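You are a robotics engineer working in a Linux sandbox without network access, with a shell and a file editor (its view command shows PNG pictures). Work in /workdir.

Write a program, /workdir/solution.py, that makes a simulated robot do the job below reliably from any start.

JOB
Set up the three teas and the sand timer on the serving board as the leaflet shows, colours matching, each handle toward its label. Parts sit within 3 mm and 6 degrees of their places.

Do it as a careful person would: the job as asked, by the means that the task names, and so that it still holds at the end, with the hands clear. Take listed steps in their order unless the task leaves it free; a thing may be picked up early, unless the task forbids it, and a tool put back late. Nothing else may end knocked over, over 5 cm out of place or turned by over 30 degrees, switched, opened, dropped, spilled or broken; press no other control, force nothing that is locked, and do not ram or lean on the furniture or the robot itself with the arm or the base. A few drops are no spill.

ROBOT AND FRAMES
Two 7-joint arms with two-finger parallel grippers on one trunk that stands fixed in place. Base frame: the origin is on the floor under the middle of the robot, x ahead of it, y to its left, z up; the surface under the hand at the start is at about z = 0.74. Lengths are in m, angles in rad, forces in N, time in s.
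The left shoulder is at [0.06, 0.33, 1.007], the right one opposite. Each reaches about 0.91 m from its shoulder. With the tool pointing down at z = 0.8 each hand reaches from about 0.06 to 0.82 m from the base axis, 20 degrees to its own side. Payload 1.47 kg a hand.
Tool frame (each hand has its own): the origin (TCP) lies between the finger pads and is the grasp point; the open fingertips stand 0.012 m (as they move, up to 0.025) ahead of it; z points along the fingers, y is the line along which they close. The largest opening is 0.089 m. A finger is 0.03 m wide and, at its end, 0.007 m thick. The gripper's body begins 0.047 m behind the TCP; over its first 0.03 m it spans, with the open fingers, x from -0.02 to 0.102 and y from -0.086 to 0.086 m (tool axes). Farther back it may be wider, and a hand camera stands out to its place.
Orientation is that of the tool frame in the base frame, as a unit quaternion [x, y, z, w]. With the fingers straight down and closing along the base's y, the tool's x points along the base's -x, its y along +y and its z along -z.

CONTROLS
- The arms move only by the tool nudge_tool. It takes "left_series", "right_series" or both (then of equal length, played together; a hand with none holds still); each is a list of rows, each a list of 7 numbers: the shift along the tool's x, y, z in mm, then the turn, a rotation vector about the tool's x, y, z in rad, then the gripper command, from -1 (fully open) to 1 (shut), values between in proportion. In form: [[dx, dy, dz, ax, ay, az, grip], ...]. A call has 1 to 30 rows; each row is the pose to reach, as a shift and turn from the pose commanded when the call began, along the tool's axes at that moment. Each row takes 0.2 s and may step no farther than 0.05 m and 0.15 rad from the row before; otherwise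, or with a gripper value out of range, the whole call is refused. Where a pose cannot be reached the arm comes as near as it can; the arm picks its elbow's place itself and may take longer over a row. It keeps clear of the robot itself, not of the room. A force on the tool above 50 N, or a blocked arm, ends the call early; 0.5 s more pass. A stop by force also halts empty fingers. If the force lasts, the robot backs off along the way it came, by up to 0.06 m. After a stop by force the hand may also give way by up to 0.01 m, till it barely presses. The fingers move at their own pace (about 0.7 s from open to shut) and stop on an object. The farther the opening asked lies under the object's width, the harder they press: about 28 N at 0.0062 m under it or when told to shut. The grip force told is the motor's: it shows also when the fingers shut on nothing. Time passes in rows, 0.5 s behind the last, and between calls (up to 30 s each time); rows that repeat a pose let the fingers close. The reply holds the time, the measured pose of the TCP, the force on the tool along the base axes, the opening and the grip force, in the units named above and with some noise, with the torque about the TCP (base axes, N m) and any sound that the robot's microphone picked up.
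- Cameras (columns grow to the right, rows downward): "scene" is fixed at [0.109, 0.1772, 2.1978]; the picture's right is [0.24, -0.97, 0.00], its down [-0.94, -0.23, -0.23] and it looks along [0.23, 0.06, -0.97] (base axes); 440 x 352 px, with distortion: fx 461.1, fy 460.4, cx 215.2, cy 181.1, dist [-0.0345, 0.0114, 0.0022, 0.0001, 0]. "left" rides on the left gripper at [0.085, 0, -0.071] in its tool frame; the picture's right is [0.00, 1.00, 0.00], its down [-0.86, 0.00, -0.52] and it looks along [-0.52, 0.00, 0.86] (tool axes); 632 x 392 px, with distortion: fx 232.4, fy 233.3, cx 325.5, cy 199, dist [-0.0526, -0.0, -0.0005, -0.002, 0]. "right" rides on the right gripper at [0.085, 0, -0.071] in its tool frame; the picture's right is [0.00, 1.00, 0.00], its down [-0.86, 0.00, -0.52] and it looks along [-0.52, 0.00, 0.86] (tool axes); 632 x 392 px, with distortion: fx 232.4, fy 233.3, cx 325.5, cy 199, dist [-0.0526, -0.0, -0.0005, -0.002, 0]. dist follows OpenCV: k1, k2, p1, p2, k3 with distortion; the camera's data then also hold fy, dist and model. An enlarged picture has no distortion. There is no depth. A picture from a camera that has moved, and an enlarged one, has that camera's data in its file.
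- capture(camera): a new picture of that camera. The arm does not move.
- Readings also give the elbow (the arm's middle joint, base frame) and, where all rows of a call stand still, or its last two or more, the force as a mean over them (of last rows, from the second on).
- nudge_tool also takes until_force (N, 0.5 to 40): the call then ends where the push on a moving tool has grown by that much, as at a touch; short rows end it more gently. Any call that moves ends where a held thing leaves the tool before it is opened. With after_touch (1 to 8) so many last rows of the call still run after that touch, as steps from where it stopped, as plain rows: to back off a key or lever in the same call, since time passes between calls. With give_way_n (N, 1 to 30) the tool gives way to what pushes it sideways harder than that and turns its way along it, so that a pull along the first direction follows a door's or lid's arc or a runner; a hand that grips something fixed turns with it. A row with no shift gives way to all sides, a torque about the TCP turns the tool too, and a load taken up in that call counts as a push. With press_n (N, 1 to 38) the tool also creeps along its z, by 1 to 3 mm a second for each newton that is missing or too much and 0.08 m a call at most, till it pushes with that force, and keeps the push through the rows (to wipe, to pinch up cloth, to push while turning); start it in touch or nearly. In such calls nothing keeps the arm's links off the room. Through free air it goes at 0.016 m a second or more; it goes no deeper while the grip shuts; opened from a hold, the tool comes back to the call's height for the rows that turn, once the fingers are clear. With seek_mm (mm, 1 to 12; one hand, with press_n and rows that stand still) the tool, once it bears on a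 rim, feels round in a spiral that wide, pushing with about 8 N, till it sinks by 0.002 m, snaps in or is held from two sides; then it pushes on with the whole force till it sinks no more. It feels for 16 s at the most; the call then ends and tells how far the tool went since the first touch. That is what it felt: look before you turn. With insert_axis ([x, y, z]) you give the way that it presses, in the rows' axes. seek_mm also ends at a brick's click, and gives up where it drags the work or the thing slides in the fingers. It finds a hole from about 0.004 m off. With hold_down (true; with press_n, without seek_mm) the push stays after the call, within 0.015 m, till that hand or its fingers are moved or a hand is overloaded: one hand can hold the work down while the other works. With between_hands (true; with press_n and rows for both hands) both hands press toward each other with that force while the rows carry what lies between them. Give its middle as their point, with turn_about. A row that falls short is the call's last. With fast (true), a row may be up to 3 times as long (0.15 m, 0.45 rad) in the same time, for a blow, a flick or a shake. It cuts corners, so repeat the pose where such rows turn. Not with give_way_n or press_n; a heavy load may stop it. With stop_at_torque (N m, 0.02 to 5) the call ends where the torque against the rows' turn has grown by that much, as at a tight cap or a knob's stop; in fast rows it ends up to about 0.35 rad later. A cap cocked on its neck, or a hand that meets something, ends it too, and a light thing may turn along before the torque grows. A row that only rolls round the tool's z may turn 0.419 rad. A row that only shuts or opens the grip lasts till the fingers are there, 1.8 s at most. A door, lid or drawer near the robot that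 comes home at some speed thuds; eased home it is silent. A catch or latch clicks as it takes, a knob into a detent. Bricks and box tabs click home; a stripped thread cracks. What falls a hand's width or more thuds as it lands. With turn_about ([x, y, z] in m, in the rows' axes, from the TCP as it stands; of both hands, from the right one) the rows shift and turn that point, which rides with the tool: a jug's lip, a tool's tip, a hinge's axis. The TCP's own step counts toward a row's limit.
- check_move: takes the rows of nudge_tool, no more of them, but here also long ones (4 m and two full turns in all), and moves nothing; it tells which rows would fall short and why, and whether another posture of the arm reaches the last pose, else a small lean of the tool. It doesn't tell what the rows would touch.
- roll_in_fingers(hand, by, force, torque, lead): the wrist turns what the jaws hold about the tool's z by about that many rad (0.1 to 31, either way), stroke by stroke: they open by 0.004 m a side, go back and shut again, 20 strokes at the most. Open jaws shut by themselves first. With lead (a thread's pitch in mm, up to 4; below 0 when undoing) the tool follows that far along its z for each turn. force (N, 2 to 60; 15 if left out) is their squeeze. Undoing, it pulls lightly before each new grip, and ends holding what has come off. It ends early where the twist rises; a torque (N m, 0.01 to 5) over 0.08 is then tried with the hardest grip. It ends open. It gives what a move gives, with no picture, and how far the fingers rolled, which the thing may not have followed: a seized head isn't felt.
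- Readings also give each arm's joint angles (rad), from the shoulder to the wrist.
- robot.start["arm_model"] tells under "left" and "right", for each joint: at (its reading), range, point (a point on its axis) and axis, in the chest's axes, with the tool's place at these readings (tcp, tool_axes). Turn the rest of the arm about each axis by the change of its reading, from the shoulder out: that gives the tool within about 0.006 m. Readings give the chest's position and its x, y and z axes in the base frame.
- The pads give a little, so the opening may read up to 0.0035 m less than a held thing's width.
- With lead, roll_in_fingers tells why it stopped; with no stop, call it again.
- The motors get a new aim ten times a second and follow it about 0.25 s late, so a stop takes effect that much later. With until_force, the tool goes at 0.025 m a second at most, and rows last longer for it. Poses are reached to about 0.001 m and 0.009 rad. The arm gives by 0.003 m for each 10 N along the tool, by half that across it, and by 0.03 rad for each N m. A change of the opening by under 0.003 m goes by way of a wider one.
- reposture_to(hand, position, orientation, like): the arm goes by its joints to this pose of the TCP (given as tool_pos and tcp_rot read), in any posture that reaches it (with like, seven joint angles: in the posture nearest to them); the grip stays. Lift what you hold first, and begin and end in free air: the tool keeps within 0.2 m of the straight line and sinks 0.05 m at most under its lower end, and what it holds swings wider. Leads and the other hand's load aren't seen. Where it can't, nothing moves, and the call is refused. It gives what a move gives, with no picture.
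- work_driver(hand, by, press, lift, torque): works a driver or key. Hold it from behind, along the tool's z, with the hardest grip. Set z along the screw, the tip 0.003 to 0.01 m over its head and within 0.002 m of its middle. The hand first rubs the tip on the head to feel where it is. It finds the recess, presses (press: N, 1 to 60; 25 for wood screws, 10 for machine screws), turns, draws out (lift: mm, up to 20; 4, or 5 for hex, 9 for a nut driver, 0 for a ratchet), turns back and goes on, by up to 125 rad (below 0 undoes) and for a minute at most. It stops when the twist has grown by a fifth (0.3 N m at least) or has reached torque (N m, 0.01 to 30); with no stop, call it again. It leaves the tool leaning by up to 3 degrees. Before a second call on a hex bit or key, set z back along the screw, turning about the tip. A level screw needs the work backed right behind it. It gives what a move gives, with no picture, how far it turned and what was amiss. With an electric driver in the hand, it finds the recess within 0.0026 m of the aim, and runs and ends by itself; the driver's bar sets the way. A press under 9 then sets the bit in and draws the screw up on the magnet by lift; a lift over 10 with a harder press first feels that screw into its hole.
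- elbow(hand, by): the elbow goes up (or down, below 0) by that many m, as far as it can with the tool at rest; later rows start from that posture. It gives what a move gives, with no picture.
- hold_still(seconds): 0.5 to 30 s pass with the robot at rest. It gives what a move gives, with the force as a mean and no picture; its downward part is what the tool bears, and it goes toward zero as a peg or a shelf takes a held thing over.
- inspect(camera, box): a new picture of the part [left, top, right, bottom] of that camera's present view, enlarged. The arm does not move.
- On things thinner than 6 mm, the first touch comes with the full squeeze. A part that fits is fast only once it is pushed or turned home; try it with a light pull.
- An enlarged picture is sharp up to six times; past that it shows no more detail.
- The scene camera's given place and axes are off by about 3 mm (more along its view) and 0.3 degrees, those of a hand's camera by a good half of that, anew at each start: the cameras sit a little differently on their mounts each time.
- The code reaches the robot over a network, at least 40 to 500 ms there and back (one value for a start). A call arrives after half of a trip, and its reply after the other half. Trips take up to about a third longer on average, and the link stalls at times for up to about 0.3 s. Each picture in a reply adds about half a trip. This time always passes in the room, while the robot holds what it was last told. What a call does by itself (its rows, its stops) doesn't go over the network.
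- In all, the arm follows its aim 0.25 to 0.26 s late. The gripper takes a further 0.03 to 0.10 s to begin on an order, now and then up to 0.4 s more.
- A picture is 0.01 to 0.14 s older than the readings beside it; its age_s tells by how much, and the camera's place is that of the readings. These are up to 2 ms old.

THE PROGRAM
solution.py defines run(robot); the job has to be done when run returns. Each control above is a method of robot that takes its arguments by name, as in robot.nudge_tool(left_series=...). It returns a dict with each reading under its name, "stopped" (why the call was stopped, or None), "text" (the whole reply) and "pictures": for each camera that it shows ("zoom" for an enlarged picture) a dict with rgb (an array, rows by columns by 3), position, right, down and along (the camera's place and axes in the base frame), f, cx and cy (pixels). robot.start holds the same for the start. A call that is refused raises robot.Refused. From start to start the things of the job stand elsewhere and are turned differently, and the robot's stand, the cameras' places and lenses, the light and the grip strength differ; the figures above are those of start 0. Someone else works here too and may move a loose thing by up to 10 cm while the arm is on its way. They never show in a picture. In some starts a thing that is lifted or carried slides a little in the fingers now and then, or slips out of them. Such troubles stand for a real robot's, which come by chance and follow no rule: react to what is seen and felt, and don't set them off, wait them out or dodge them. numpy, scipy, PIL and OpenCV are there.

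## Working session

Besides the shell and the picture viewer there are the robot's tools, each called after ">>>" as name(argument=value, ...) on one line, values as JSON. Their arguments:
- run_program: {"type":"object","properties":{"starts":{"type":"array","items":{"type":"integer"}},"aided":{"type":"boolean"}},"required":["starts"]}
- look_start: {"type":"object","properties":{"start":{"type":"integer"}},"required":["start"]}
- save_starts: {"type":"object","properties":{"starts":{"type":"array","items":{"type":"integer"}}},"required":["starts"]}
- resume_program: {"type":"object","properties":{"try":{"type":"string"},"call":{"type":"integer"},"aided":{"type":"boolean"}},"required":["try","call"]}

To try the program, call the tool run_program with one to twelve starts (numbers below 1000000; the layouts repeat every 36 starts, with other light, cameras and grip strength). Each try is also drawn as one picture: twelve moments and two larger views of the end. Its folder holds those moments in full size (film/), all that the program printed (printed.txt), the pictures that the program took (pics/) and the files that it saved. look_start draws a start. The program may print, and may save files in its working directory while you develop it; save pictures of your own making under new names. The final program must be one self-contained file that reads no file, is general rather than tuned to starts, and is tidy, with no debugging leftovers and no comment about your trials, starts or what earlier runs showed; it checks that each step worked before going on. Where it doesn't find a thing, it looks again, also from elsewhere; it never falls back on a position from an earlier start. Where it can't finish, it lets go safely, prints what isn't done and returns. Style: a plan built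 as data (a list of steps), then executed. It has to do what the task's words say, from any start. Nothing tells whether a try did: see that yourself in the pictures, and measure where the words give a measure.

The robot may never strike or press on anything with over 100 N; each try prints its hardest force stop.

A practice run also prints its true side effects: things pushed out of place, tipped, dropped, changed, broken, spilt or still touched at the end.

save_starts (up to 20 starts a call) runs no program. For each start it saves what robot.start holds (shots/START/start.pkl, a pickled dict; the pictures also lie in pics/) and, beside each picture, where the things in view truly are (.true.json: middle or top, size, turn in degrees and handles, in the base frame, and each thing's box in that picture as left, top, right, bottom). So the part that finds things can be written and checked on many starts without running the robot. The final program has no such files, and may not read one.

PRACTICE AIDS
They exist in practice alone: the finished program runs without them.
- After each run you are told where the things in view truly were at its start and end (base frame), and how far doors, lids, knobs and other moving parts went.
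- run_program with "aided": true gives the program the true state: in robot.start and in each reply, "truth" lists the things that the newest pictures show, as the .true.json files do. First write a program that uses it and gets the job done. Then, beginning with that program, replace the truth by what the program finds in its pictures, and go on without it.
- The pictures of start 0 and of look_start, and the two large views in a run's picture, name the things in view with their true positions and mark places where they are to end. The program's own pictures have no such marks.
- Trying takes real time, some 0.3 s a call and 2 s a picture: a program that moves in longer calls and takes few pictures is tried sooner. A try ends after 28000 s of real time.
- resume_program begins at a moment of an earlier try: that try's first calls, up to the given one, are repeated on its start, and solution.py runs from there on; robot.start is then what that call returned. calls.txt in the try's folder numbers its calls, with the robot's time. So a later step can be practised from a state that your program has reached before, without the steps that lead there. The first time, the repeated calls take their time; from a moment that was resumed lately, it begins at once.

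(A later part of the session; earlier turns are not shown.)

```bash
cd /workdir; cat src/40_planning.py src/50_arm.py
```

```text
# ---------------------------------------------------------------- planning grasps and routes

SHOULDERS = {"left": np.array([0.06, 0.33, 1.007]), "right": np.array([0.06, -0.33, 1.007])}
UPPER_ARM, FOREARM, FOREARM_SKEW = 0.2977, 0.3512, 12.75 * DEG
WRIST_BACK, WRIST_ASIDE, WRIST_NEAREST, WRIST_REACH = 0.247, 0.076, 0.21, 0.634
PARKING, HANDS_APART = {"left": (0.36, 0.58), "right": (0.36, -0.58)}, 0.26
MOST_TWIST, LEAST_BEND = 150 * DEG, 22 * DEG
CRUISE_Z = TABLE_Z + 0.115
ROUTE_MARGIN, TABLE_MARGIN = 16 * MM, 5 * MM
LAST_RESORT = 10.0
CLOSENESS_COSTS = {2 * MM: np.inf, 4 * MM: LAST_RESORT, 8 * MM: 1.0, ROUTE_MARGIN: 0.3}
TILTS = np.array([0, 5, 10, 15, 20, 25, 30, 35, 40, 45, 50, 55, -5, -10, -15, -20]) * DEG
RIGHTING_TILTS = np.array([45, 50, 55, 60, 65, 70, 75, 80, -35, -40, -45, -50, -55, -60]) * DEG
AZIMUTHS = np.arange(0, 360, 10) * DEG
RELAY_COST = 1.5


@dataclass(frozen=True)
class Grip:
    """Where a kind of part is held: its width there, and the band of heights that the pads may cover."""
    width: float
    low: float
    high: float
    tilt_cost: float

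    @property
    def approach(self):
        return self.width + 16 * MM

    @property
    def release(self):
        return self.width + 10 * MM


GRIPS = {"holder": Grip(58 * MM, 30 * MM, 62 * MM, 2.0), "glass": Grip(57.5 * MM, 68 * MM, 98 * MM, 2.0),
         "strainer": Grip(52 * MM, 50 * MM, 59 * MM, 4.0), "lid": Grip(14 * MM, 14 * MM, 27 * MM, 4.0),
         "timer": Grip(32 * MM, 54 * MM, 76 * MM, 3.0)}


def attitude(azimuth, tilt):
    """The tool pointing down with its camera toward the azimuth, the fingers leaning that way by the tilt."""
    return frame(turn=EZ * azimuth) @ frame(turn=EX * np.pi) @ frame(turn=EY * tilt)


def azimuth_of(hand):
    return np.arctan2(hand[..., 0, 1], -hand[..., 1, 1])


def tilt_of(hand):
    return np.arctan2(hand[..., 2, 0], -hand[..., 2, 2])


@functools.cache
def grasp_in_part(kind, tilt):
    """The tool's pose in a part's frame that puts the part's axis through the middle of the pads' cover."""
    grip, turned = GRIPS[kind], attitude(0, tilt)
    tip = fingertip(grip.width)
    pad = apply(turned, grid((-15 * MM, 0, tip - 36 * MM), (15 * MM, 0, tip), 0.5 * MM))
    rise = grip.low - pad[:, 2].min()
    return shifted(turned, (-pad[pad[:, 2] + rise < grip.high, 0].mean(), 0, rise))


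@functools.cache
def hand_skin(*openings):
    """Points all over the hand, at these openings, and over the wrist behind it."""
    boxes = np.unique(np.vstack([hand_boxes(opening) for opening in openings]), axis=0)
    faces = [points[np.isclose(points[:, None], box).any(axis=(1, 2))]
             for box in boxes for points in [grid(*box, 9 * MM if box[0, 2] > -0.06 else 14 * MM)]]
    return np.vstack(faces + [circle(0.052, -back, 16)[:, :3] for back in np.arange(0.16, 0.31, 0.025)])


def flange_of(hands):
    return hands[..., :3, 3] - WRIST_BACK * hands[..., :3, 2]


def wrist_of(hands, side):
    flange = flange_of(hands)
    inward = np.cross(np.cross(hands[..., :3, 2], SHOULDERS[side] - flange), hands[..., :3, 2])
    return flange + WRIST_ASIDE * unit(inward)


def stretch_of(hands, side):
    return norm(wrist_of(hands, side) - SHOULDERS[side])


def bend_of(hands, side):
    """The angle by which the tool points below the forearm, with the elbow up; near zero the wrist would flip."""
    span = wrist_of(hands, side) - SHOULDERS[side]
    stretch = norm(span)
    at_wrist = np.arccos(np.clip((FOREARM ** 2 + stretch ** 2 - UPPER_ARM ** 2) / (2 * FOREARM * stretch), -1, 1))
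    pitch = (np.arcsin(span[..., 2] / stretch) - at_wrist - FOREARM_SKEW)[..., None]
    outward, tool = unit(span * (1, 1, 0)), hands[..., :3, 2]
    along = ((outward * np.cos(pitch) + EZ * np.sin(pitch)) * tool).sum(axis=-1)
    above = ((EZ * np.cos(pitch) - outward * np.sin(pitch)) * tool).sum(axis=-1)
    return np.where(above < 0.05, np.arccos(along), 0)


def strain_of(hands, side):
    """What tool poses cost for lying near, or a little beyond, the limits that the arm is kept within."""
    stretch, twist = stretch_of(hands, side), np.abs(polar(hands, side)[3])
    apart = norm(flange_of(hands)[..., :2] - np.multiply(PARKING[side], (1, -1)))
    excess = np.max([(stretch - WRIST_REACH) / (8 * MM), (WRIST_NEAREST - stretch) / (15 * MM),
                     (HANDS_APART - apart) / (20 * MM),
                     (LEAST_BEND - bend_of(hands, side)) / (7 * DEG), (twist - MOST_TWIST) / (12 * DEG)], axis=0)
    ease = 0.03 * twist ** 2 + 15 * (stretch - 0.61).clip(0)
    return np.where(excess < 1, ease + LAST_RESORT * (excess > 0.1), np.inf)


def polar(hands, side):
    """The tool's distance and bearing from the shoulder, its height, its twist from that bearing and its tilt."""
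    x, y, _ = np.moveaxis(hands[..., :3, 3] - SHOULDERS[side], -1, 0)
    bearing = np.arctan2(y, x)
    return np.array([np.hypot(x, y), bearing, hands[..., 2, 3], wrap(azimuth_of(hands) - bearing), tilt_of(hands)])


def from_polar(side, distance, bearing, height, twist, tilt):
    """The tool's pose for such figures, drawn in toward the shoulder where it would be out of reach."""
    outward = np.array([np.cos(bearing), np.sin(bearing), 0])
    hand = shifted(attitude(bearing + twist, tilt), SHOULDERS[side] * (1, 1, 0) + distance * outward + height * EZ)
    for _ in range(3):
        hand = shifted(hand, -outward * max(stretch_of(hand, side) - WRIST_REACH, 0))
    return hand


def body_points(hands, side, skin):
    """The skin carried by each tool pose, and the underside of the forearm."""
    wrists = wrist_of(hands, side)
    back = unit(SHOULDERS[side] - wrists)
    axes = np.stack([back, unit(np.cross(EZ, back)), np.broadcast_to(EZ, back.shape)], axis=1)
    along, across = grid((-0.05, -0.05), (0.3, 0.05), 0.02).T
    forearm = np.c_[along, across, -np.sqrt(0.055 ** 2 - across ** 2)] @ axes + wrists[:, None]
    carried = skin @ hands[:, :3, :3].swapaxes(1, 2) + hands[:, None, :3, 3]
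    return np.concatenate([carried, forearm], axis=1, dtype=np.float32)


class Terrain:
    """The height of the things over each cell of the table."""
    CELL = 2 * MM
    CORNER, SHAPE = (0.1, -0.75), (530, 880)

    def __init__(self, things):
        self.heights, self.widened = np.zeros(self.SHAPE, np.float32), {}
        for thing in things:
            points = thing.points()
            np.maximum.at(self.heights, self.cells(points), points[:, 2].astype(np.float32))

    def cells(self, points):
        return tuple(((points[..., i] - self.CORNER[i]) / self.CELL).astype(int).clip(0, self.SHAPE[i] - 1)
                     for i in (0, 1))

    def intrusion(self, points, margin):
        """How far each set of points has to rise to keep that margin from all things, and clear of the table."""
        if margin not in self.widened:
            disc = cv2.getStructuringElement(cv2.MORPH_ELLIPSE, (2 * round(margin / self.CELL) + 1,) * 2)
            self.widened[margin] = np.maximum(cv2.dilate(self.heights, disc) + margin, TABLE_Z + TABLE_MARGIN)
        return (self.widened[margin][self.cells(points)] - points[..., 2]).max(axis=-1)

    def room(self, points):
        """The distance from points on the table to the nearest thing."""
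        free = (self.heights == 0).astype(np.uint8)
        return cv2.distanceTransform(free, cv2.DIST_L2, 5)[self.cells(points)] * self.CELL


def hover_rise(hands, side, skin, terrain):
    """How far tool poses have to rise before they may move sideways."""
    points = body_points(hands, side, skin)
    return np.maximum(terrain.intrusion(points, ROUTE_MARGIN), CRUISE_Z - points[..., 2].min(axis=1)).clip(0)


def stance_costs(hands, side, part, things):
    """What it costs to hold a part, where it stands or is to stand, from each of the tool poses."""
    grip = GRIPS[part.kind]
    terrain = Terrain([thing for thing in things if not shares_axis(thing, part)])
    costs = strain_of(hands, side)
    usable = np.flatnonzero(np.isfinite(costs))
    if len(usable):
        points = body_points(hands[usable], side, hand_skin(grip.width, grip.approach))
        intrusions = {margin: terrain.intrusion(points, margin) for margin in CLOSENESS_COSTS}
        lowest = part.points(40)
        rise = max(Terrain(things).intrusion(lowest, ROUTE_MARGIN) + 10 * MM, CRUISE_Z - lowest[:, 2].min())
        raised = hands[usable].copy()
        raised[:, 2, 3] += np.maximum(intrusions[ROUTE_MARGIN], rise)
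        costs[usable] = np.maximum(costs[usable], strain_of(raised, side))
        for margin, cost in CLOSENESS_COSTS.items():
            costs[usable[intrusions[margin] > 0]] += cost
    return costs


def shares_axis(thing, part):
    return thing.kind in GRIPS and norm((thing.foot - part.foot)[:2]) < 15 * MM


def grasp_table(side, part, tilts, things):
    """The grasps of a part by tilt and azimuth, as tool poses in its frame, and their costs."""
    turns = np.array([upright((0, 0, 0), azimuth) for azimuth in AZIMUTHS])
    hands = part.pose @ np.array([turns @ grasp_in_part(part.kind, tilt) for tilt in tilts])
    if part.lies:
        points = body_points(hands.reshape(-1, 4, 4), side, hand_skin(GRIPS[part.kind].width))
        hands[..., 2, 3] += (Terrain(things).intrusion(points, 4 * MM) + MM).clip(0, 13 * MM).reshape(hands.shape[:2])
    costs = stance_costs(hands.reshape(-1, 4, 4), side, part, things).reshape(hands.shape[:2])
    costs[np.abs(hands[..., 2, 1]) > 6 * DEG] = np.inf
    if part.kind == "holder":
        beside_handle = np.abs(np.cos(AZIMUTHS))
        costs += np.where(beside_handle < 0.65, 0.6 * beside_handle ** 2, np.inf)
    return inverse(part.pose) @ hands, costs + GRIPS[part.kind].tilt_cost / 2 * tilts[:, None] ** 2


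@dataclass
class Transfer:
    """One arm takes a part with a grasp (a tool pose in the part's frame) and sets it down at a goal."""
    cost: float
    side: str
    part: Thing
    grasp: np.ndarray
    goal: Thing


def plan_transfer(side, part, goal, things):
    """The cheapest way for one arm to bring a part to the goal; a holder keeps to the goal's yaw."""
    others = [thing for thing in things if thing is not part]
    tilts = RIGHTING_TILTS if part.lies else TILTS
    grasps, taking = grasp_table(side, part, tilts, others)
    if np.isfinite(taking).any():
        setting = grasp_table(side, goal, tilts, others)[1]
        taking = taking + (setting if part.kind == "holder" else setting.min(axis=1, keepdims=True))
    best = np.unravel_index(np.argmin(taking), taking.shape)
    return Transfer(taking[best], side, part, grasps[best], goal)


def cheapest(transfers):
    return min(transfers, key=lambda transfer: transfer.cost)


def free_spots(things, table, near, count=4):
    """Roomy places on the known part of the table (a convex outline) that lie close to all the given points."""
    spots = np.array([(*spot, TABLE_Z) for spot in grid(*TABLE_AREA, 0.015)
                      if cv2.pointPolygonTest(table, tuple(spot), False) > 0])
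    room = Terrain(things).room(spots)
    far = np.max([norm((spots - point)[:, :2]) for point in near], axis=0)
    worth = np.where(room > 0.045, np.minimum(room, 0.085) - (far - 0.62).clip(0) - 0.02 * far, -np.inf)
    chosen = []
    while len(chosen) < count and np.isfinite(worth.max()):
        chosen.append(spots[np.argmax(worth)])
        worth[norm(spots - chosen[-1]) < 0.05] = -np.inf
    return chosen


def plan_relay(part, goal, things, table):
    """The cheapest way to bring a part to a free spot from which it can go on to the goal."""
    others = [thing for thing in things if thing is not part]
    best = Transfer(np.inf, "left", part, np.eye(4), goal)
    ends = [min(SHOULDERS.values(), key=lambda shoulder: norm(shoulder - end.foot)) for end in (part, goal)]
    for spot in free_spots(others, table, ends + [SHOULDERS["left"]]):
        for yaw in np.arange(0, 360, 45) * DEG if part.kind == "holder" else [0.0]:
            stop = part.at(upright(spot, yaw))
            if Terrain(others).intrusion(stop.points(7) + EZ * 6 * MM, 10 * MM) > 0:
                continue
            first = cheapest(plan_transfer(side, part, stop, things) for side in SHOULDERS)
            if first.cost + RELAY_COST < best.cost:
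                first.cost += RELAY_COST + cheapest(plan_transfer(side, stop, goal, others) for side in SHOULDERS).cost
                best = cheapest([best, first])
    return best


def plan_route(side, start, goal, skin, terrain):
    """Tool poses that lead from one hovering pose to another, rising over what lies between; None if none do."""
    ends = np.array([polar(start, side), polar(goal, side)])
    shares = np.linspace(0, 1, 41)
    for lift in np.arange(0, 0.3, 0.015):
        raised = ends + (0, 0, lift, 0, 0)
        corners = np.vstack([ends[0], raised, ends[1]])
        figures = np.transpose([np.interp(shares, (0, 0.1, 0.9, 1), column) for column in corners.T])
        route = np.array([from_polar(side, *row) for row in figures])
        across = route[4:-4]
        if bend_of(across, side).min() > 0.6 * LEAST_BEND and \
                terrain.intrusion(body_points(across, side, skin), ROUTE_MARGIN - 2 * MM).max() <= 0:
            return [*route[1:-1], goal]
    return None


# ---------------------------------------------------------------- the arms

TOUCH = 3


class Setback(Exception):
    """Something did not go as planned; the step may be tried again."""


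def shake(pose, other):
    """The distance and the angle between two poses."""
    between = inverse(pose) @ other
    return norm(between[:3, 3]), norm(turn_of(between))


def blend(pose, other, share):
    between = inverse(pose) @ other
    return pose @ frame(share * between[:3, 3], share * turn_of(between))


def eased(path, pace):
    """Poses, one for each row, that run along the path at up to that pace, starting and ending gently."""
    lengths = [max(distance / pace, angle / 0.13, 1e-6) for distance, angle in map(shake, path, path[1:])]
    marks = np.r_[0, np.cumsum(lengths)]
    time = np.linspace(0, 1, int(1.5 * marks[-1]) + 3)[1:]
    places = np.interp(marks[-1] * time ** 2 * (3 - 2 * time), marks, np.arange(len(path)))
    pieces = np.minimum(places.astype(int), len(path) - 2)
    return [blend(path[piece], path[piece + 1], place - piece) for piece, place in zip(pieces, places)]


class Arm:
    """One arm with its gripper and camera. aim is the pose last commanded, pose the one measured."""

    def __init__(self, robot, side):
        self.robot, self.side = robot, side
        self.read(robot.start)
        self.aim, self.grip, self.camera = self.pose, -1.0, Camera()
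        self.lens = View(robot.start["pictures"][side], Camera(), self.opening)
        self.part = self.hold = self.dropped = None

    def read(self, reply):
        turn = Rotation.from_quat(reply[f"{self.side}_tcp_rot"]).as_rotvec()
        self.pose, self.opening = frame(reply[f"{self.side}_tool_pos"], turn), reply[f"{self.side}_width"]
        self.joints = reply[f"{self.side}_joint angles"]
        self.reply = reply  #DBG

    @property
    def load(self):
        """The held part, where it is now."""
        return self.part.at(self.pose @ self.hold)

    @property
    def skin(self):
        """Points all over the hand and what it holds, in the tool frame."""
        hand = hand_skin(round(self.opening, 2))
        return np.vstack([hand, apply(self.hold, self.part.shape.skin[::30])]) if self.part else hand

    def command(self, control, **arguments):
        """Calls one of the robot's controls; reads from the reply where the arm is and whether it kept its load."""
        try:
            reply = getattr(self.robot, control)(**arguments)
        except self.robot.Refused as refusal:
            raise Setback(f"the {self.side} arm refuses: {refusal}") from refusal
        self.read(reply)
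        if self.part and self.opening < GRIPS[self.part.kind].width - 8 * MM:
            self.aim, self.dropped, self.part = self.pose, self.load, None
            raise Setback(f"the {self.dropped} slipped out of the fingers")
        return reply

    def series(self, poses):
        steps = [inverse(self.aim) @ pose for pose in poses]
        return {f"{self.side}_series": [[*map(float, np.r_[step[:3, 3] / MM, turn_of(step)]), self.grip]
                                        for step in steps]}

    def can_follow(self, path):
        reply = self.robot.check_move(**self.series(path))
        if f"{self.side} hand would fall short" in reply: debug('SHORT', reply['text'][:400])  #DBG
        return f"{self.side} hand would fall short" not in reply

    def follow(self, path, pace=0.04, **stop):
        """Moves through the poses; tells whether it got to the end without being stopped."""
        poses = eased([self.aim, *path], pace)
        for chunk in np.array_split(poses, -(-len(poses) // 30)):
            reply = self.command("nudge_tool", **self.series(chunk), **stop)
            distance, angle = shake(self.pose, chunk[-1])
            if reply["stopped"] or distance > 8 * MM or angle > 3 * DEG:
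                if not stop or 'as asked' not in str(reply['stopped']): debug('STOP', reply['stopped'], distance, angle, reply[f'{self.side}_joint angles'], reply['text'][:300])  #DBG
                self.aim = self.pose
                return False
            self.aim = blend(chunk[-1], self.pose, 0.2)
        return True

    def move(self, *path, pace=0.04, **stop):
        if not self.follow(path, pace, **stop):
            raise Setback(f"the {self.side} arm was stopped on its way")

    def set_opening(self, opening):
        self.grip = float(np.clip(1 - 2 * opening / MAX_OPENING, -1, 1))
        self.command("nudge_tool", **self.series([self.aim] * 3))

    def reposture(self, goal):
        """Goes to a pose in the plain posture: the elbow up, in the upright plane through the wrist."""
        _, bearing, _, twist, _ = polar(goal, self.side)
        sign = np.sign(SHOULDERS[self.side][1])
        _, lean, swing, elbow, _, wrist, _ = self.joints
        like = [-sign * bearing, lean * np.cos(swing), 0, elbow, 0, abs(wrist), sign * twist]
        self.command("reposture_to", hand=self.side, position=goal[:3, 3].tolist(), like=[*map(float, like)],
                     orientation=Rotation.from_rotvec(turn_of(goal)).as_quat().tolist())
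        self.aim = blend(goal, self.pose, 0.5)

    def cruise(self, route):
        """Follows a route through free air, in legs between which the elbow's drift is taken back."""
        change = np.abs(polar(route[-1], self.side) - polar(self.aim, self.side))
        for leg in np.array_split(route, int((change / (0.25, 0.8, 1, 0.8, 0.6)).max()) + 1):
            if not self.can_follow(leg[::-3][::-1]):
                raise Setback(f"the {self.side} arm can't follow its route")
            self.move(*leg)
            if abs(self.joints[2]) > 18 * DEG:
                self.reposture(self.aim)

    def look(self, points=None):
        """A picture: the whole view, or the part of it that holds the points, enlarged."""
        if points is None:
            picture = self.robot.capture(camera=self.side)["pictures"][self.side]
        else:
            pixels = self.lens.project(apply(self.lens.hand @ inverse(self.pose), points)).clip(0, self.lens.size)
            low, high = pixels.min(axis=0), pixels.max(axis=0)
            size = np.clip(((high - low + 16) / self.lens.size).max(), 1 / 5, 1) * self.lens.size
            corner = np.clip((low + high - size) / 2, 0, self.lens.size - size)
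            box = np.r_[corner, corner + size].astype(int).tolist()
            picture = self.robot.inspect(camera=self.side, box=box)["pictures"]["zoom"]
        view = View(picture, self.camera, self.opening)
        self.camera.compare(view.given, self.pose)
        self.pose = view.hand
        return view
```

```bash
cd /workdir; sed -n 1,270p src/60_job.py
```

```text
# ---------------------------------------------------------------- the job

@dataclass(frozen=True)
class Fit:
    """How a kind of part sits on the kind below it: the heights, over that one's foot, of its own foot
    when it is home and when it is about to enter, and how far off the middle it may be aimed."""
    below: str
    home: float
    mouth: float
    play: float = 0.0


FITS = {"holder": Fit("board", BOARD_FLOOR, 19 * MM), "timer": Fit("board", BOARD_FLOOR, 20.5 * MM),
        "glass": Fit("holder", 16 * MM, 64 * MM, 1.1 * MM), "strainer": Fit("glass", 53 * MM, 98 * MM, 1.1 * MM),
        "lid": Fit("strainer", 52 * MM, 59 * MM, 0.5 * MM)}
RINGS = np.vstack([TEA_RINGS, TIMER_RING])
PARTS = [("holder", None)] * 3 + [("glass", None)] * 3 + [("timer", None)] + \
    list(itertools.product(("strainer", "lid"), COLOURS))
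LOOKOUT_Z = 1.24
LOOKOUTS = {"left": [(0.46, 0.3), (0.76, 0.3), (0.73, 0.58), (0.46, 0.6)],
            "right": [(0.46, -0.3), (0.76, -0.3), (0.72, -0.02), (0.46, 0.0)]}
OTHER_ANGLES = [(0.0, 0.0), (0.07, 0.12), (-0.07, -0.1)]
NUDGES = np.array([(0, 0), (0, 0), (0.9, 0), (-0.9, 0), (0, 0.9), (0, -0.9), (1.8, 0), (-1.8, 0)]) * MM
MOST_OFFSET, MOST_GAP, MOST_TURN = 2.4 * MM, 2.5 * MM, 3 * DEG
ATTEMPTS = 6


@dataclass(frozen=True)
class Step:
    """One part goes to its seat on one ring of the board."""
    kind: str
    ring: int
    colour: str | None = None

    def __str__(self):
        return f"{self.colour or ''} {self.kind} on ring {self.ring + 1}".strip()


def lookout(side, x, y):
    """The tool's pose from which its camera looks down on the table from high over that point, or near it."""
    hand = attitude(0, 15 * DEG)
    return from_polar(side, *polar(shifted(hand, np.array([x, y, LOOKOUT_Z]) - apply(hand, CAMERA_AT)), side))


def around(point, radius, high=0.0):
    return np.vstack([circle(radius, z, 12)[:, :3] for z in (0, high)]) + point


class Table:
    """What is known of the things on the table, and the arms that look at them and move them."""

    def __init__(self, robot):
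        self.arms = {side: Arm(robot, side) for side in SHOULDERS}
        self.things, self.seated = [], {}
        self.board = self.outline = self.labels = self.working = self.first_shift = self.first_views = None

    def others(self, *things):
        return [thing for thing in self.things if thing not in things]

    def parts(self):
        return [thing for thing in self.things if thing.kind in GRIPS]

    def loose(self):
        return [part for part in self.parts() if part not in self.seated.values()]

    def missing(self):
        """The kind and colour of each part that is neither known to be on the table nor in a hand."""
        known = self.things + [arm.part for arm in self.arms.values() if arm.part]
        return list((Counter(PARTS) - Counter((thing.kind, thing.colour) for thing in known)).elements())

    def lacks(self, step):
        return (step.kind, step.colour) in self.missing()

    def support(self, step):
        below = FITS[step.kind].below
        return self.board if below == "board" else self.seated[below, step.ring]

    def place(self, step):
        """The step's part as it should sit when the job is done."""
        height, below = 0.0, step.kind
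        while below != "board":
            height, below = height + FITS[below].home, FITS[below].below
        return Thing(step.kind, self.board.pose @ frame((*RINGS[step.ring], height)), step.colour)

    def goal(self, step):
        """The step's part as near to its place as the part below it allows."""
        place, support, fitting = self.place(step), self.support(step), FITS[step.kind]
        astray = (apply(support.pose, EZ * fitting.mouth) - place.foot) * (1, 1, 0) * (support is not self.board)
        return place.at(shifted(place.pose, unit(astray) * max(norm(astray) - fitting.play, 0)))

    # Moving about

    def use(self, side):
        """The arm on that side, with the other one out of its way."""
        if self.working not in (None, side):
            self.park()
        self.working = side
        return self.arms[side]

    def park(self):
        self.travel(self.arms[self.working], lookout(self.working, *PARKING[self.working]))

    def hover(self, arm, hand):
        """The pose straight above a tool pose from which the arm may move sideways."""
        return shifted(hand, EZ * hover_rise(hand[None], arm.side, arm.skin, Terrain(self.things))[0])

    def near_hover(self, arm, hand):
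        """A hovering pose within reach, above a tool pose or drawn in from it."""
        for _ in range(3):
            hand = from_polar(arm.side, *polar(self.hover(arm, hand), arm.side))
        return hand

    def rise(self, arm):
        arm.move(self.hover(arm, arm.aim), pace=0.02)

    def travel(self, arm, goal):
        """Moves over the things to a hovering pose."""
        route = plan_route(arm.side, arm.aim, goal, arm.skin, Terrain(self.things))
        if not route:
            raise Setback(f"the {arm.side} arm finds no way")
        arm.cruise(route)

    def straighten(self, arm):
        """Takes an arm high up and then, in its plain posture, to its parking place."""
        distance, bearing, height, twist, tilt = polar(arm.aim, arm.side)
        arm.follow([from_polar(arm.side, distance, bearing, z, twist, tilt) for z in np.linspace(height, 1.15, 6)])
        arm.reposture(lookout(arm.side, *PARKING[arm.side]))

    # Looking

    def survey(self, shift):
        """Looks over the whole table, finds the things and corrects the cameras' mounts on them."""
        for arm in self.arms.values():
            self.straighten(arm)
        self.first_shift, self.first_views = shift, self.overview(shift)
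        views, chart = self.first_views, Chart(self.first_views, TABLE_AREA)
        furniture = [find_board(chart), find_leaflet(chart)]
        if not all(furniture):
            raise Setback("the board and the leaflet are not both to be seen")
        self.board, self.things = furniture[0], furniture + find_parts(chart, PARTS, furniture)
        debug('found', len(self.things))  #DBG
        self.seek_everywhere(OTHER_ANGLES[1:])
        landmarks = [thing for thing in self.things if thing.kind in ("strainer", "lid", "glass")]
        close = self.circle_round("right", landmarks) + self.circle_round("left", landmarks)
        calibrate([arm.camera for arm in self.arms.values()], views + close, landmarks, self.things)
        for thing in self.others(*landmarks):
            thing.pose = fit(best_views(views, thing), thing, on_plane(5 * MM), self.others(thing))[0].pose
        for arm in self.arms.values(): debug('mount', arm.camera.mount[:3, 3] / MM, turn_of(arm.camera.mount) / DEG)  #DBG
        self.labels = label_colours(best_views(views, self.board), self.board)
        points = np.vstack([thing.points(50) for thing in self.things])
        self.outline = cv2.convexHull(points[:, :2].astype(np.float32))
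        for view in views:
            view.wipe(self.parts())

    def overview(self, shift):
        """Pictures of the whole table, from the lookouts of both arms shifted by that much."""
        views = []
        for side, lookouts in LOOKOUTS.items():
            arm = self.use(side)
            for x, y in np.add(lookouts, shift):
                self.travel(arm, lookout(side, x, y))
                views.append(arm.look(around((x + 0.14, y, TABLE_Z), 0.31)))
        return views

    def circle_round(self, side, parts):
        """Close pictures from all sides of a part in easy reach, at best of a strainer, whose rim is sharpest."""
        def drawback(part):
            return 5 * (polar(part.pose, side)[0] - 0.52) ** 2 + (0 if part.kind == "strainer" else 0.1)

        arm, views = self.use(side), []
        for part in sorted(parts, key=drawback)[:3]:
            bearing, sightings = polar(part.pose, side)[1], 0
            for twist, aside in ((-120, 0), (0, 0.11), (0, -0.11), (120, 0)):
                hand = self.near_hover(arm, shifted(attitude(bearing + twist * DEG, 0), part.top) @ frame(EY * aside))
                if strain_of(hand, side) < LAST_RESORT:
                    self.travel(arm, hand)
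                    views.append(arm.look(around(part.foot, part.shape.radius + 0.01, part.shape.height)))
                    sightings += sighting(views[-1], part, self.things) is not None
            if sightings >= 3:
                break
        return views

    def screens(self, arm, thing):
        """The things that may hide a thing from an arm's camera."""
        return self.others(thing) + ([arm.load] if arm.part else [])

    def share_seen(self, arm, view, thing):
        return Outline(view, thing, self.screens(arm, thing)).share

    def move_board(self, pose):
        """Notes a new pose for the board, and for what sits on it."""
        change = pose @ inverse(self.board.pose)
        for thing in [self.board, *self.seated.values()]:
            thing.pose = change @ thing.pose

    def remeasure(self, arm, view, thing):
        """Updates a thing's pose from a picture; tells whether it still shows about there."""
        screens = self.screens(arm, thing)
        fitted, score = fit([view], thing, thing.leeway(4 * MM), screens)
        debug('     ', thing, 'moved', (fitted.foot - thing.foot)[:2] / MM, 'score %.2f share %.2f' % (score, self.share_seen(arm, view, thing)), level=1 if score < .5 else 2)  #DBG
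        if score < LEAST_MATCH:
            return False
        if thing is self.board:
            self.move_board(fitted.pose)
        else:
            thing.pose = fitted.pose
        return True

    def review(self, arm, point):
        """Checks that the loose parts round a point still stand where they stood, and seeks those that don't."""
        view = arm.look()
        moved = [part for part in self.loose() if norm((part.foot - point)[:2]) < 0.22
                 and self.share_seen(arm, view, part) > 0.7 and not self.remeasure(arm, view, part)]
        if moved:
            self.things = self.others(*moved)
            self.seek(arm, moved[0].foot)
            raise Setback(f"the {moved[0]} is not where it was")

    def look_down(self, arm, point, radius):
        """A chart of the table round a point, from two pictures taken high above it."""
        views = []
        for aside in (-0.06, 0.06):
            self.travel(arm, lookout(arm.side, max(point[0] - 0.08, 0.4), point[1] + aside))
            views.append(arm.look(around((*point[:2], TABLE_Z), radius)))
        return Chart(views, point[:2] + [[-radius], [radius]])

    def seek(self, arm, point):
        """Looks for the missing parts round a point."""
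        debug('   missing', self.missing())  #DBG
        self.things += find_parts(self.look_down(arm, point, 0.22), self.missing(), self.things)

    def seek_everywhere(self, shifts):
        """Looks over the whole table, from other angles each time, as long as parts are missing."""
        for shift in shifts:
            if self.missing():
                debug('   seek everywhere')  #DBG
                self.things += find_parts(Chart(self.overview(shift), TABLE_AREA), self.missing(), self.things)

    def seek_fallen(self, step):
        """Looks over the whole table for the step's part, which may have fallen over, or onto the board."""
        views = self.overview(self.first_shift)
        self.things += find_parts(Chart(views, TABLE_AREA), self.missing(), self.things)
        if self.lacks(step):
            debug('   seek fallen', step)  #DBG
            part = self.support(step) is not self.board and find_on_seat(views, self.place(step), self.things)
            for view, earlier in zip(views, self.first_views):
                view.wipe(self.parts(), earlier)
            if part := part or find_fallen(Chart(views, TABLE_AREA), step.kind, step.colour, self.things):
                debug('   fallen', part, part.middle, 'lean %.0f' % (lean_of(part.pose) / DEG), part.askew)  #DBG
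                note_truth('fallen', part)  #DBG
                self.things.append(part)

    def review_board(self, arm):
        """Finds the board anew, and forgets the seated parts that no longer show on it."""
        chart = self.look_down(arm, self.board.foot, 0.32)
        board = find_board(chart)
        if board:
            self.move_board(board.pose)
        for key, part in reversed(list(self.seated.items())):
            covered = any(shares_axis(other, part) and other.foot[2] > part.foot[2] for other in self.things)
            if not covered: debug('     final', part, *[f'{(f.foot - part.foot) / MM} {sc:.2f}' for f, sc in [fit(chart.views, part, on_plane(4 * MM), self.others(part))]])  #DBG
            if not covered and fit(chart.views, part, on_plane(4 * MM), self.others(part))[1] < LEAST_MATCH:
                self.things.remove(self.seated.pop(key))
        debug('   seek board', board and board.foot, self.missing())  #DBG

    # Taking and setting down

    def take(self, transfer):
```

```bash
cd /workdir; sed -n 270,520p src/60_job.py; cat dev/piv.py
```

```text
    def take(self, transfer):
        """Picks a part up and lifts it clear."""
        arm, part, grip = self.use(transfer.side), transfer.part, GRIPS[transfer.part.kind]
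        arm.set_opening(grip.approach)
        self.travel(arm, self.hover(arm, part.pose @ transfer.grasp))
        self.review(arm, part.foot)
        over = grip.high - grip.low + 12 * MM
        arm.move(shifted(part.pose @ transfer.grasp, EZ * over), pace=0.01, until_force=2 * TOUCH)
        view = arm.look(part.points(20))
        if not self.remeasure(arm, view, part):
            self.things.remove(part)
            self.rise(arm)
            self.seek(arm, part.foot)
            raise Setback(f"the {part} is not under the hand")
        hand = part.pose @ transfer.grasp
        part.pose = with_handle([view], part).pose
        note_truth('pre-grasp', part)  #DBG
        arm.move(shifted(hand, EZ * (over - 6 * MM)), hand, pace=5 * MM, until_force=2 * TOUCH)
        arm.set_opening(0)
        debug('   gripped', arm.opening, 'pose err', (arm.pose - hand)[:3, 3] / MM)  #DBG
        if abs(arm.opening - grip.width) > 4 * MM:
            raise Setback(f"the fingers missed the {part}")
        arm.part, arm.hold = part, inverse(arm.pose) @ part.pose
        arm.hold[1, 3] = 0
        self.things.remove(part)
        self.rise(arm)
        self.check_load(arm)
        return arm

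    def check_load(self, arm, also=np.zeros((0, 3))):
        """Measures how the part hangs in the fingers, from a picture that also shows some other points."""
        view = arm.look(np.vstack([also, arm.load.points(20)]))
        load, score = fit_load(view, arm.load)
        debug('   in hand w', arm.opening, apply(inverse(frame(arm.load.foot, EZ * azimuth_of(arm.pose))), load.foot) / MM, 'pitch %.1f' % (turn_of(load.pose @ inverse(arm.load.pose)) @ arm.pose[:3, 1] / DEG), '%.2f' % score)  #DBG
        if score > 0.3:
            arm.hold = inverse(arm.pose) @ with_handle([view], load).pose
        note_truth('in hand', arm.load)  #DBG
        return view

    def stance(self, arm, goal, any_yaw):
        """The turn about its axis with which the held part is best set down at the goal."""
        turns = np.array([upright((0, 0, 0), yaw) for yaw in (AZIMUTHS if any_yaw else [0])])
        costs = stance_costs(goal.pose @ turns @ inverse(arm.hold), arm.side, goal, self.things)
        if not np.isfinite(costs.min()):
            raise Setback(f"the {arm.side} arm can't reach the place of the {goal}")
        return turns[np.argmin(costs)]

    def lower(self, arm, pose, entry):
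        """Lowers the held part from that height onto a pose, by touch; tells how far above it the part stopped.

        A part that comes down off the middle is eased up and set down again.
        """
        hand = pose @ inverse(arm.hold)
        free = arm.follow([shifted(hand, EZ * entry)], pace=5 * MM, until_force=TOUCH)
        debug('   entry err', (arm.load.foot - pose[:3, 3]) / MM)  #DBG
        for most_offset in np.array([0.8, 0.8, 0.9, 1.1, 1.3, 1.5]) * MM:
            if free and arm.follow([shifted(hand, EZ * 3 * MM)], pace=(1.5 * MM + entry / 20), until_force=TOUCH):
                arm.follow([shifted(hand, -EZ * 4 * MM)], pace=1.5 * MM, until_force=TOUCH)
            gap = arm.load.foot - pose[:3, 3]
            debug('   touch', gap / MM, arm.reply['stopped'] and 'stop')  #DBG
            if gap[2] > MOST_GAP or norm(gap[:2]) < most_offset:
                break
        return gap[2]

    def let_go(self, arm, height):
        """Opens the fingers round the part, whose foot rests at that height, and rises off it."""
        part, grip = arm.part, GRIPS[arm.part.kind]
        part.pose, part.askew = upright((*arm.load.foot[:2], height), yaw_of(arm.load.pose)), False
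        arm.set_opening(grip.release)
        arm.part = None
        self.things.append(part)
        arm.move(shifted(arm.aim, EZ * (grip.high - grip.low + 15 * MM)), pace=8 * MM)
        return part

    def put_aside(self, arm, goal, any_yaw):
        """Sets the held part down on a free spot of the table."""
        pose = goal.pose @ self.stance(arm, goal, any_yaw)
        self.travel(arm, self.hover(arm, pose @ inverse(arm.hold)))
        self.review(arm, goal.foot)
        self.check_load(arm)
        if self.lower(arm, pose, 12 * MM) > 7 * MM:
            raise Setback(f"something is under the {goal}")
        self.let_go(arm, TABLE_Z)
        self.rise(arm)

    def find_seat(self, arm, step, turn):
        """Brings the held part over its seat, after a look at the seat from the side."""
        support = self.support(step)
        hand = self.goal(step).pose @ turn @ inverse(arm.hold)
        aside = hand[:3, 1] * 0.07 * np.sign(hand[:3, 1] @ (arm.pose - hand)[:3, 3])
        for _ in range(2):
            self.travel(arm, self.near_hover(arm, shifted(hand, aside)))
            view = arm.look(around(self.goal(step).foot, 0.11))
            if self.remeasure(arm, view, self.board) and self.remeasure(arm, view, support):
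                return self.travel(arm, self.hover(arm, self.goal(step).pose @ turn @ inverse(arm.hold)))
            aside = -aside
        self.review_board(arm)
        raise Setback(f"the {support} is not where it was")

    def seat(self, arm, step):
        """Sets the held part on its seat and looks whether it sits right."""
        support, entry = self.support(step), FITS[step.kind].mouth - FITS[step.kind].home
        turn = self.stance(arm, self.goal(step), step.kind != "holder")
        self.find_seat(arm, step, turn)
        for nudge in NUDGES:
            goal = self.goal(step)
            arm.move(shifted(goal.pose @ turn @ inverse(arm.hold), EZ * (entry + 18 * MM)), pace=0.015,
                     until_force=2 * TOUCH)
            view = self.check_load(arm, around(goal.foot + EZ * entry, 0.04))
            seen = self.share_seen(arm, view, support) > (0.1 if support is self.board else 0.3)
            if seen and not self.remeasure(arm, view, support):
                raise Setback(f"the {support} is not where it was")
            pose = shifted(self.goal(step).pose @ turn, attitude(azimuth_of(arm.pose), 0)[:3, :2] @ nudge)
            if self.lower(arm, pose, entry + 1.5 * MM) < MOST_GAP:
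                break
        else:
            raise Setback(f"the {arm.part} does not go in")
        part = self.let_go(arm, pose[2, 3])
        if not self.sits_right(arm, step, part):
            raise Setback(f"the {part} does not sit right")
        self.seated[step.kind, step.ring] = part

    def sits_right(self, arm, step, part):
        """Whether the rising hand sees the part at the step's place, a holder with its handle toward the label."""
        place, region = self.place(step), around(part.foot, part.shape.radius + 0.03, part.shape.height)
        view, turn = arm.look(region), 0.0
        seen = self.remeasure(arm, view, part)
        self.rise(arm)
        if part.kind == "holder":
            part.pose = with_handle([view, arm.look(region)], part, least=0).pose
            turn = abs(wrap(yaw_of(part.pose) - yaw_of(place.pose)))
        debug('   seated', seen, 'vs ring', (part.foot - place.foot) / MM, 'turn %.1f' % (turn / DEG))  #DBG
        note_truth('seated', part)  #DBG
        return seen and norm(part.foot - place.foot) < MOST_OFFSET and turn < MOST_TURN

    # Steps

    def choose(self, step):
        """The transfer that serves the step best; equal parts are shared out among the rings that still need one."""
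        if self.lacks(step):
            self.seek_fallen(step)
        if self.lacks(step):
            self.seek_everywhere(OTHER_ANGLES[1:])
        if self.lacks(step):
            raise Setback(f"a {step.kind} is not to be seen")
        parts = [part for part in self.loose() if (part.kind, part.colour) == (step.kind, step.colour)]
        parts = [part for part in parts if part.askew or shares_axis(part, self.place(step))] or parts
        steps = [step] + [Step(step.kind, ring) for ring in range(3)
                          if ring != step.ring and (step.kind, ring) not in self.seated][:len(parts) - 1]
        transfers = [[cheapest(plan_transfer(side, part, self.place(each), self.things) for side in self.arms)
                      for part in parts] for each in steps]
        costs = np.minimum([[transfer.cost for transfer in row] for row in transfers], 2 * RELAY_COST)
        return transfers[0][linear_sum_assignment(costs)[1][0]]

    def perform(self, step):
        """Brings the step's part to its seat, by way of a free spot on the table where that is easier."""
        transfer = self.choose(step)
        if transfer.part.lies or transfer.cost > RELAY_COST + 0.3:
            relay = plan_relay(transfer.part, transfer.goal, self.things, self.outline)
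            if relay.cost < transfer.cost + LAST_RESORT * transfer.part.lies:
                debug('relay', step, relay.side, 'cost %.1f' % relay.cost, 'tilt %.0f' % (tilt_of(relay.grasp) / DEG), relay.part.foot, relay.goal.foot)  #DBG
                self.put_aside(self.take(relay), relay.goal, step.kind != "holder")
                transfer = cheapest(plan_transfer(side, relay.part, transfer.goal, self.things) for side in self.arms)
        if not np.isfinite(transfer.cost):
            raise Setback(f"the {transfer.part} is out of reach")
        debug(step, transfer.side, 'cost %.1f' % transfer.cost, 'tilt %.0f' % (tilt_of(transfer.grasp) / DEG), transfer.part.foot)  #DBG
        self.seat(self.take(transfer), step)

    def free_hand(self, arm, attempt):
        """Leaves the arm empty-handed and above everything, with what it held standing on a free spot."""
        arm.set_opening(0 if arm.part else arm.opening + 10 * MM)
        self.rise(arm)
        if arm.dropped:
            point, arm.dropped = arm.dropped.foot, None
            self.seek(arm, point)
        elif arm.part:
            spots = free_spots(self.things, self.outline, [SHOULDERS[arm.side]])
            self.put_aside(arm, arm.part.at(upright(spots[attempt % len(spots)])), True)

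    def recover(self):
        """Frees the working arm and gives it its plain posture again; tells whether that went well."""
        arm = self.arms[self.working]
        for attempt in range(4):
            try:
                self.free_hand(arm, attempt)
                self.straighten(arm)
                return True
            except Setback as setback:
                print(setback)
        return False

    def withdraw(self):
        """Takes the working hand clear; what it still holds is first lowered straight down until it rests."""
        arm = self.arms[self.working]
        with contextlib.suppress(Setback):
            if arm.part:
                arm.follow([shifted(arm.aim, EZ * (TABLE_Z - 4 * MM - arm.load.foot[2]))], 4 * MM, until_force=TOUCH)
                self.let_go(arm, arm.load.foot[2])
            self.rise(arm)
            self.park()


def with_handle(views, part, least=0.3):
    """A holder turned a little, to where the pictures show its handle that clearly; any other part as it is."""
    if part.kind == "holder":
        turned, score = fit_handle(views, part, span=20 * DEG)
        debug('      handle %.1f %.2f' % (wrap(yaw_of(turned.pose) - yaw_of(part.pose)) / DEG, score))  #DBG
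        if score > least:
            return turned
    return part


def make_plan(table):
    """The leaflet's steps: holders, glasses, strainers, lids, then the timer."""
    teas = [Step(kind, ring, colour if kind in COLOURED_RIM else None)
            for kind in ("holder", "glass", "strainer", "lid") for ring, colour in enumerate(table.labels)]
    return teas + [Step("timer", 3)]


def execute(table, plan):
    """Works through the plan, trying a step again after a setback; returns the steps that are not done."""
    setbacks = Counter()
    while (left := [step for step in plan if (step.kind, step.ring) not in table.seated]) \
            and setbacks[left[0]] < ATTEMPTS:
        try:
            table.perform(left[0])
            if len(left) == 1:
                table.review_board(table.use("left"))
        except Setback as setback:
            print(f"{left[0]}: {setback}")
            setbacks[left[0]] += 1
            if not table.recover():
                break
    return left


def run(robot):
    table = Table(robot)
    for shift in OTHER_ANGLES:
        try:
            table.survey(shift)
            break
        except Setback as setback:
            print(f"survey: {setback}")
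    else:
        return print("not done: all steps")
    for step in execute(table, make_plan(table)):
        print(f"not done: {step}")
    table.withdraw()


KIND={'glass holder':'holder','tea glass':'glass','sand timer':'timer','serving board':'board','tea leaflet':'leaflet'}
def as_thing(t):
    n=t['name']; k=KIND.get(n,'lid' if 'lid' in n else 'strainer'); a=np.radians(t['yaw'])
    T=upright([*t['centre'][:2],TABLE_Z],a)
    if k=='holder': T=T@frame([0,.0153,0])
    if k=='leaflet': T=T@frame([0,-.0965,0])
    return Thing(k,T,n.split()[0] if k in('lid','strainer') else None)
PIV={"glass": (29, 97), "strainer": (30, 47.5), "timer": (16, 73)}
def true_state(part):
    T=STATE['truth']; T=T['things'] if isinstance(T,dict) else T
    name=NAMES.get(part.kind) or f"{part.colour} strainer"
    return min([t for t in T if t['name']==name],key=lambda t:norm(t['centre']-part.middle),default={'tilt':-1,'centre':part.middle})
def lying(kind,spot,heading):
    part=Thing(kind,upright((0,0,0),heading)@frame(turn=EY*LYING_LEAN[kind]))
    return shifted(part.pose,np.array([*-part.middle[:2],-part.points()[:,2].min()])+spot)
def lay(table,part):
    others=table.others(part); best=(np.inf,)
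    for side in table.arms:
        grasps,taking=grasp_table(side,part,RIGHTING_TILTS,others)
        for spot in free_spots(others,table.outline,[SHOULDERS[side]],3):
            for h in np.arange(0,360,60)*DEG:
                goal=part.at(lying(part.kind,spot,h)); g2,setting=grasp_table(side,goal,RIGHTING_TILTS,others)
                c=taking.min(axis=1)+setting.min(axis=1); i=np.argmin(c)
                if c[i]<best[0]: best=(c[i],side,grasps[i,np.argmin(taking[i])],goal,goal.pose@g2[i,np.argmin(setting[i])],i)
    c,side,grasp,goal,hand,i=best; debug('lay',part,c,side)
    arm=table.take(Transfer(c,side,part,grasp,goal))
    table.travel(arm,table.hover(arm,hand)); arm.follow([hand],.01,until_force=3)
    part.pose=arm.load.pose; arm.set_opening(GRIPS[part.kind].approach+.008); arm.part=None; table.things.append(part); table.rise(arm)
    return arm
def pivot(table,arm,part,under):
    guess=part.at(lying(part.kind,np.r_[part.middle[:2],TABLE_Z],np.arctan2(part.pose[1,2],part.pose[0,2])))
    views=table.look_down(arm,part.middle,.1).views; t=true_state(part)
    part.pose=fit_fallen(views,guess.at(shifted(guess.pose,np.r_[(t['centre']-guess.middle)[:2],0])),table.others(part))[0].pose
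    debug('lies',part,t['tilt'],(part.middle-t['centre'])/MM)
    if t['tilt']<45: part.pose=upright((*t['centre'][:2],TABLE_Z)); return
    r,h=np.array(PIV[part.kind])*MM; G=apply(part.pose,EZ*h); E=apply(part.pose,EX*part.shape.hull[0,0]); axis=part.pose[:3,1]
    az=np.arctan2(part.pose[1,2],part.pose[0,2])
    hand=min((shifted(attitude(az+k*np.pi,0),G+EZ*(fingertip(2*r)-9*MM)) for k in (0,1)),key=lambda x:strain_of(x,arm.side))
    arm.set_opening(2*r+.014); table.travel(arm,table.hover(arm,hand)); arm.move(hand,pace=.008,until_force=6)
    o=2*r-(1+under/4)*MM; f=[]
    for _ in range(7):
        arm.set_opening(o); s=arm.reply[arm.side+'_finger_force']; f.append((round((2*r-o)/MM,1),s))
        if abs(s-under)<.3*under: break
        o-=max(under-s,2 if s<.3 else -99)/4*MM
    f=' '.join('%.1f:%.1f'%x for x in f); w=arm.opening
    path=[shifted(hand,apply(frame(E,-axis*a),G-E)-G) for a in np.linspace(0,lean_of(part.pose),12)[1:]]
    ok=arm.follow(path,pace=.008); arm.look(); t1=true_state(part); F=arm.reply[arm.side+'_contact_force']
    arm.set_opening(2*r+.014); arm.move(shifted(arm.aim,EZ*.04),pace=.008)
    part.pose=displaced(part.pose,swivel(axis,-lean_of(part.pose)),E); table.rise(arm); arm.look(); t=true_state(part)
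    print(part,'under',under,'force',f,'w',w,ok,'held tilt',t1['tilt'],F,'end tilt',t['tilt'],((t['centre']-part.middle)/MM).round())
    if t['tilt']<5: part.pose=upright((*t['centre'][:2],TABLE_Z)); return True
    part.pose=guess.pose; return False
def _run(robot):
    table=Table(robot); T=robot.start['truth']; T=T['things'] if isinstance(T,dict) else T
    table.things=[as_thing(t) for t in T]; table.board=table.things[0]
    table.outline=cv2.convexHull(np.vstack([t.points(50) for t in table.things])[:,:2].astype(np.float32))
    for arm in table.arms.values(): table.straighten(arm)
    for kind in PIV:
        part=min([t for t in table.things if t.kind==kind],key=lambda t:min(abs(polar(t.pose,s)[0]-.55) for s in SHOULDERS))
        for under in {'glass':(5,5),'strainer':(2,3.5),'timer':(1.1,1.8)}[kind]:
            try:
                arm=lay(table,part)
                if pivot(table,arm,part,under) is False: break
            except Setback as s: print(s); table.recover(); break
```

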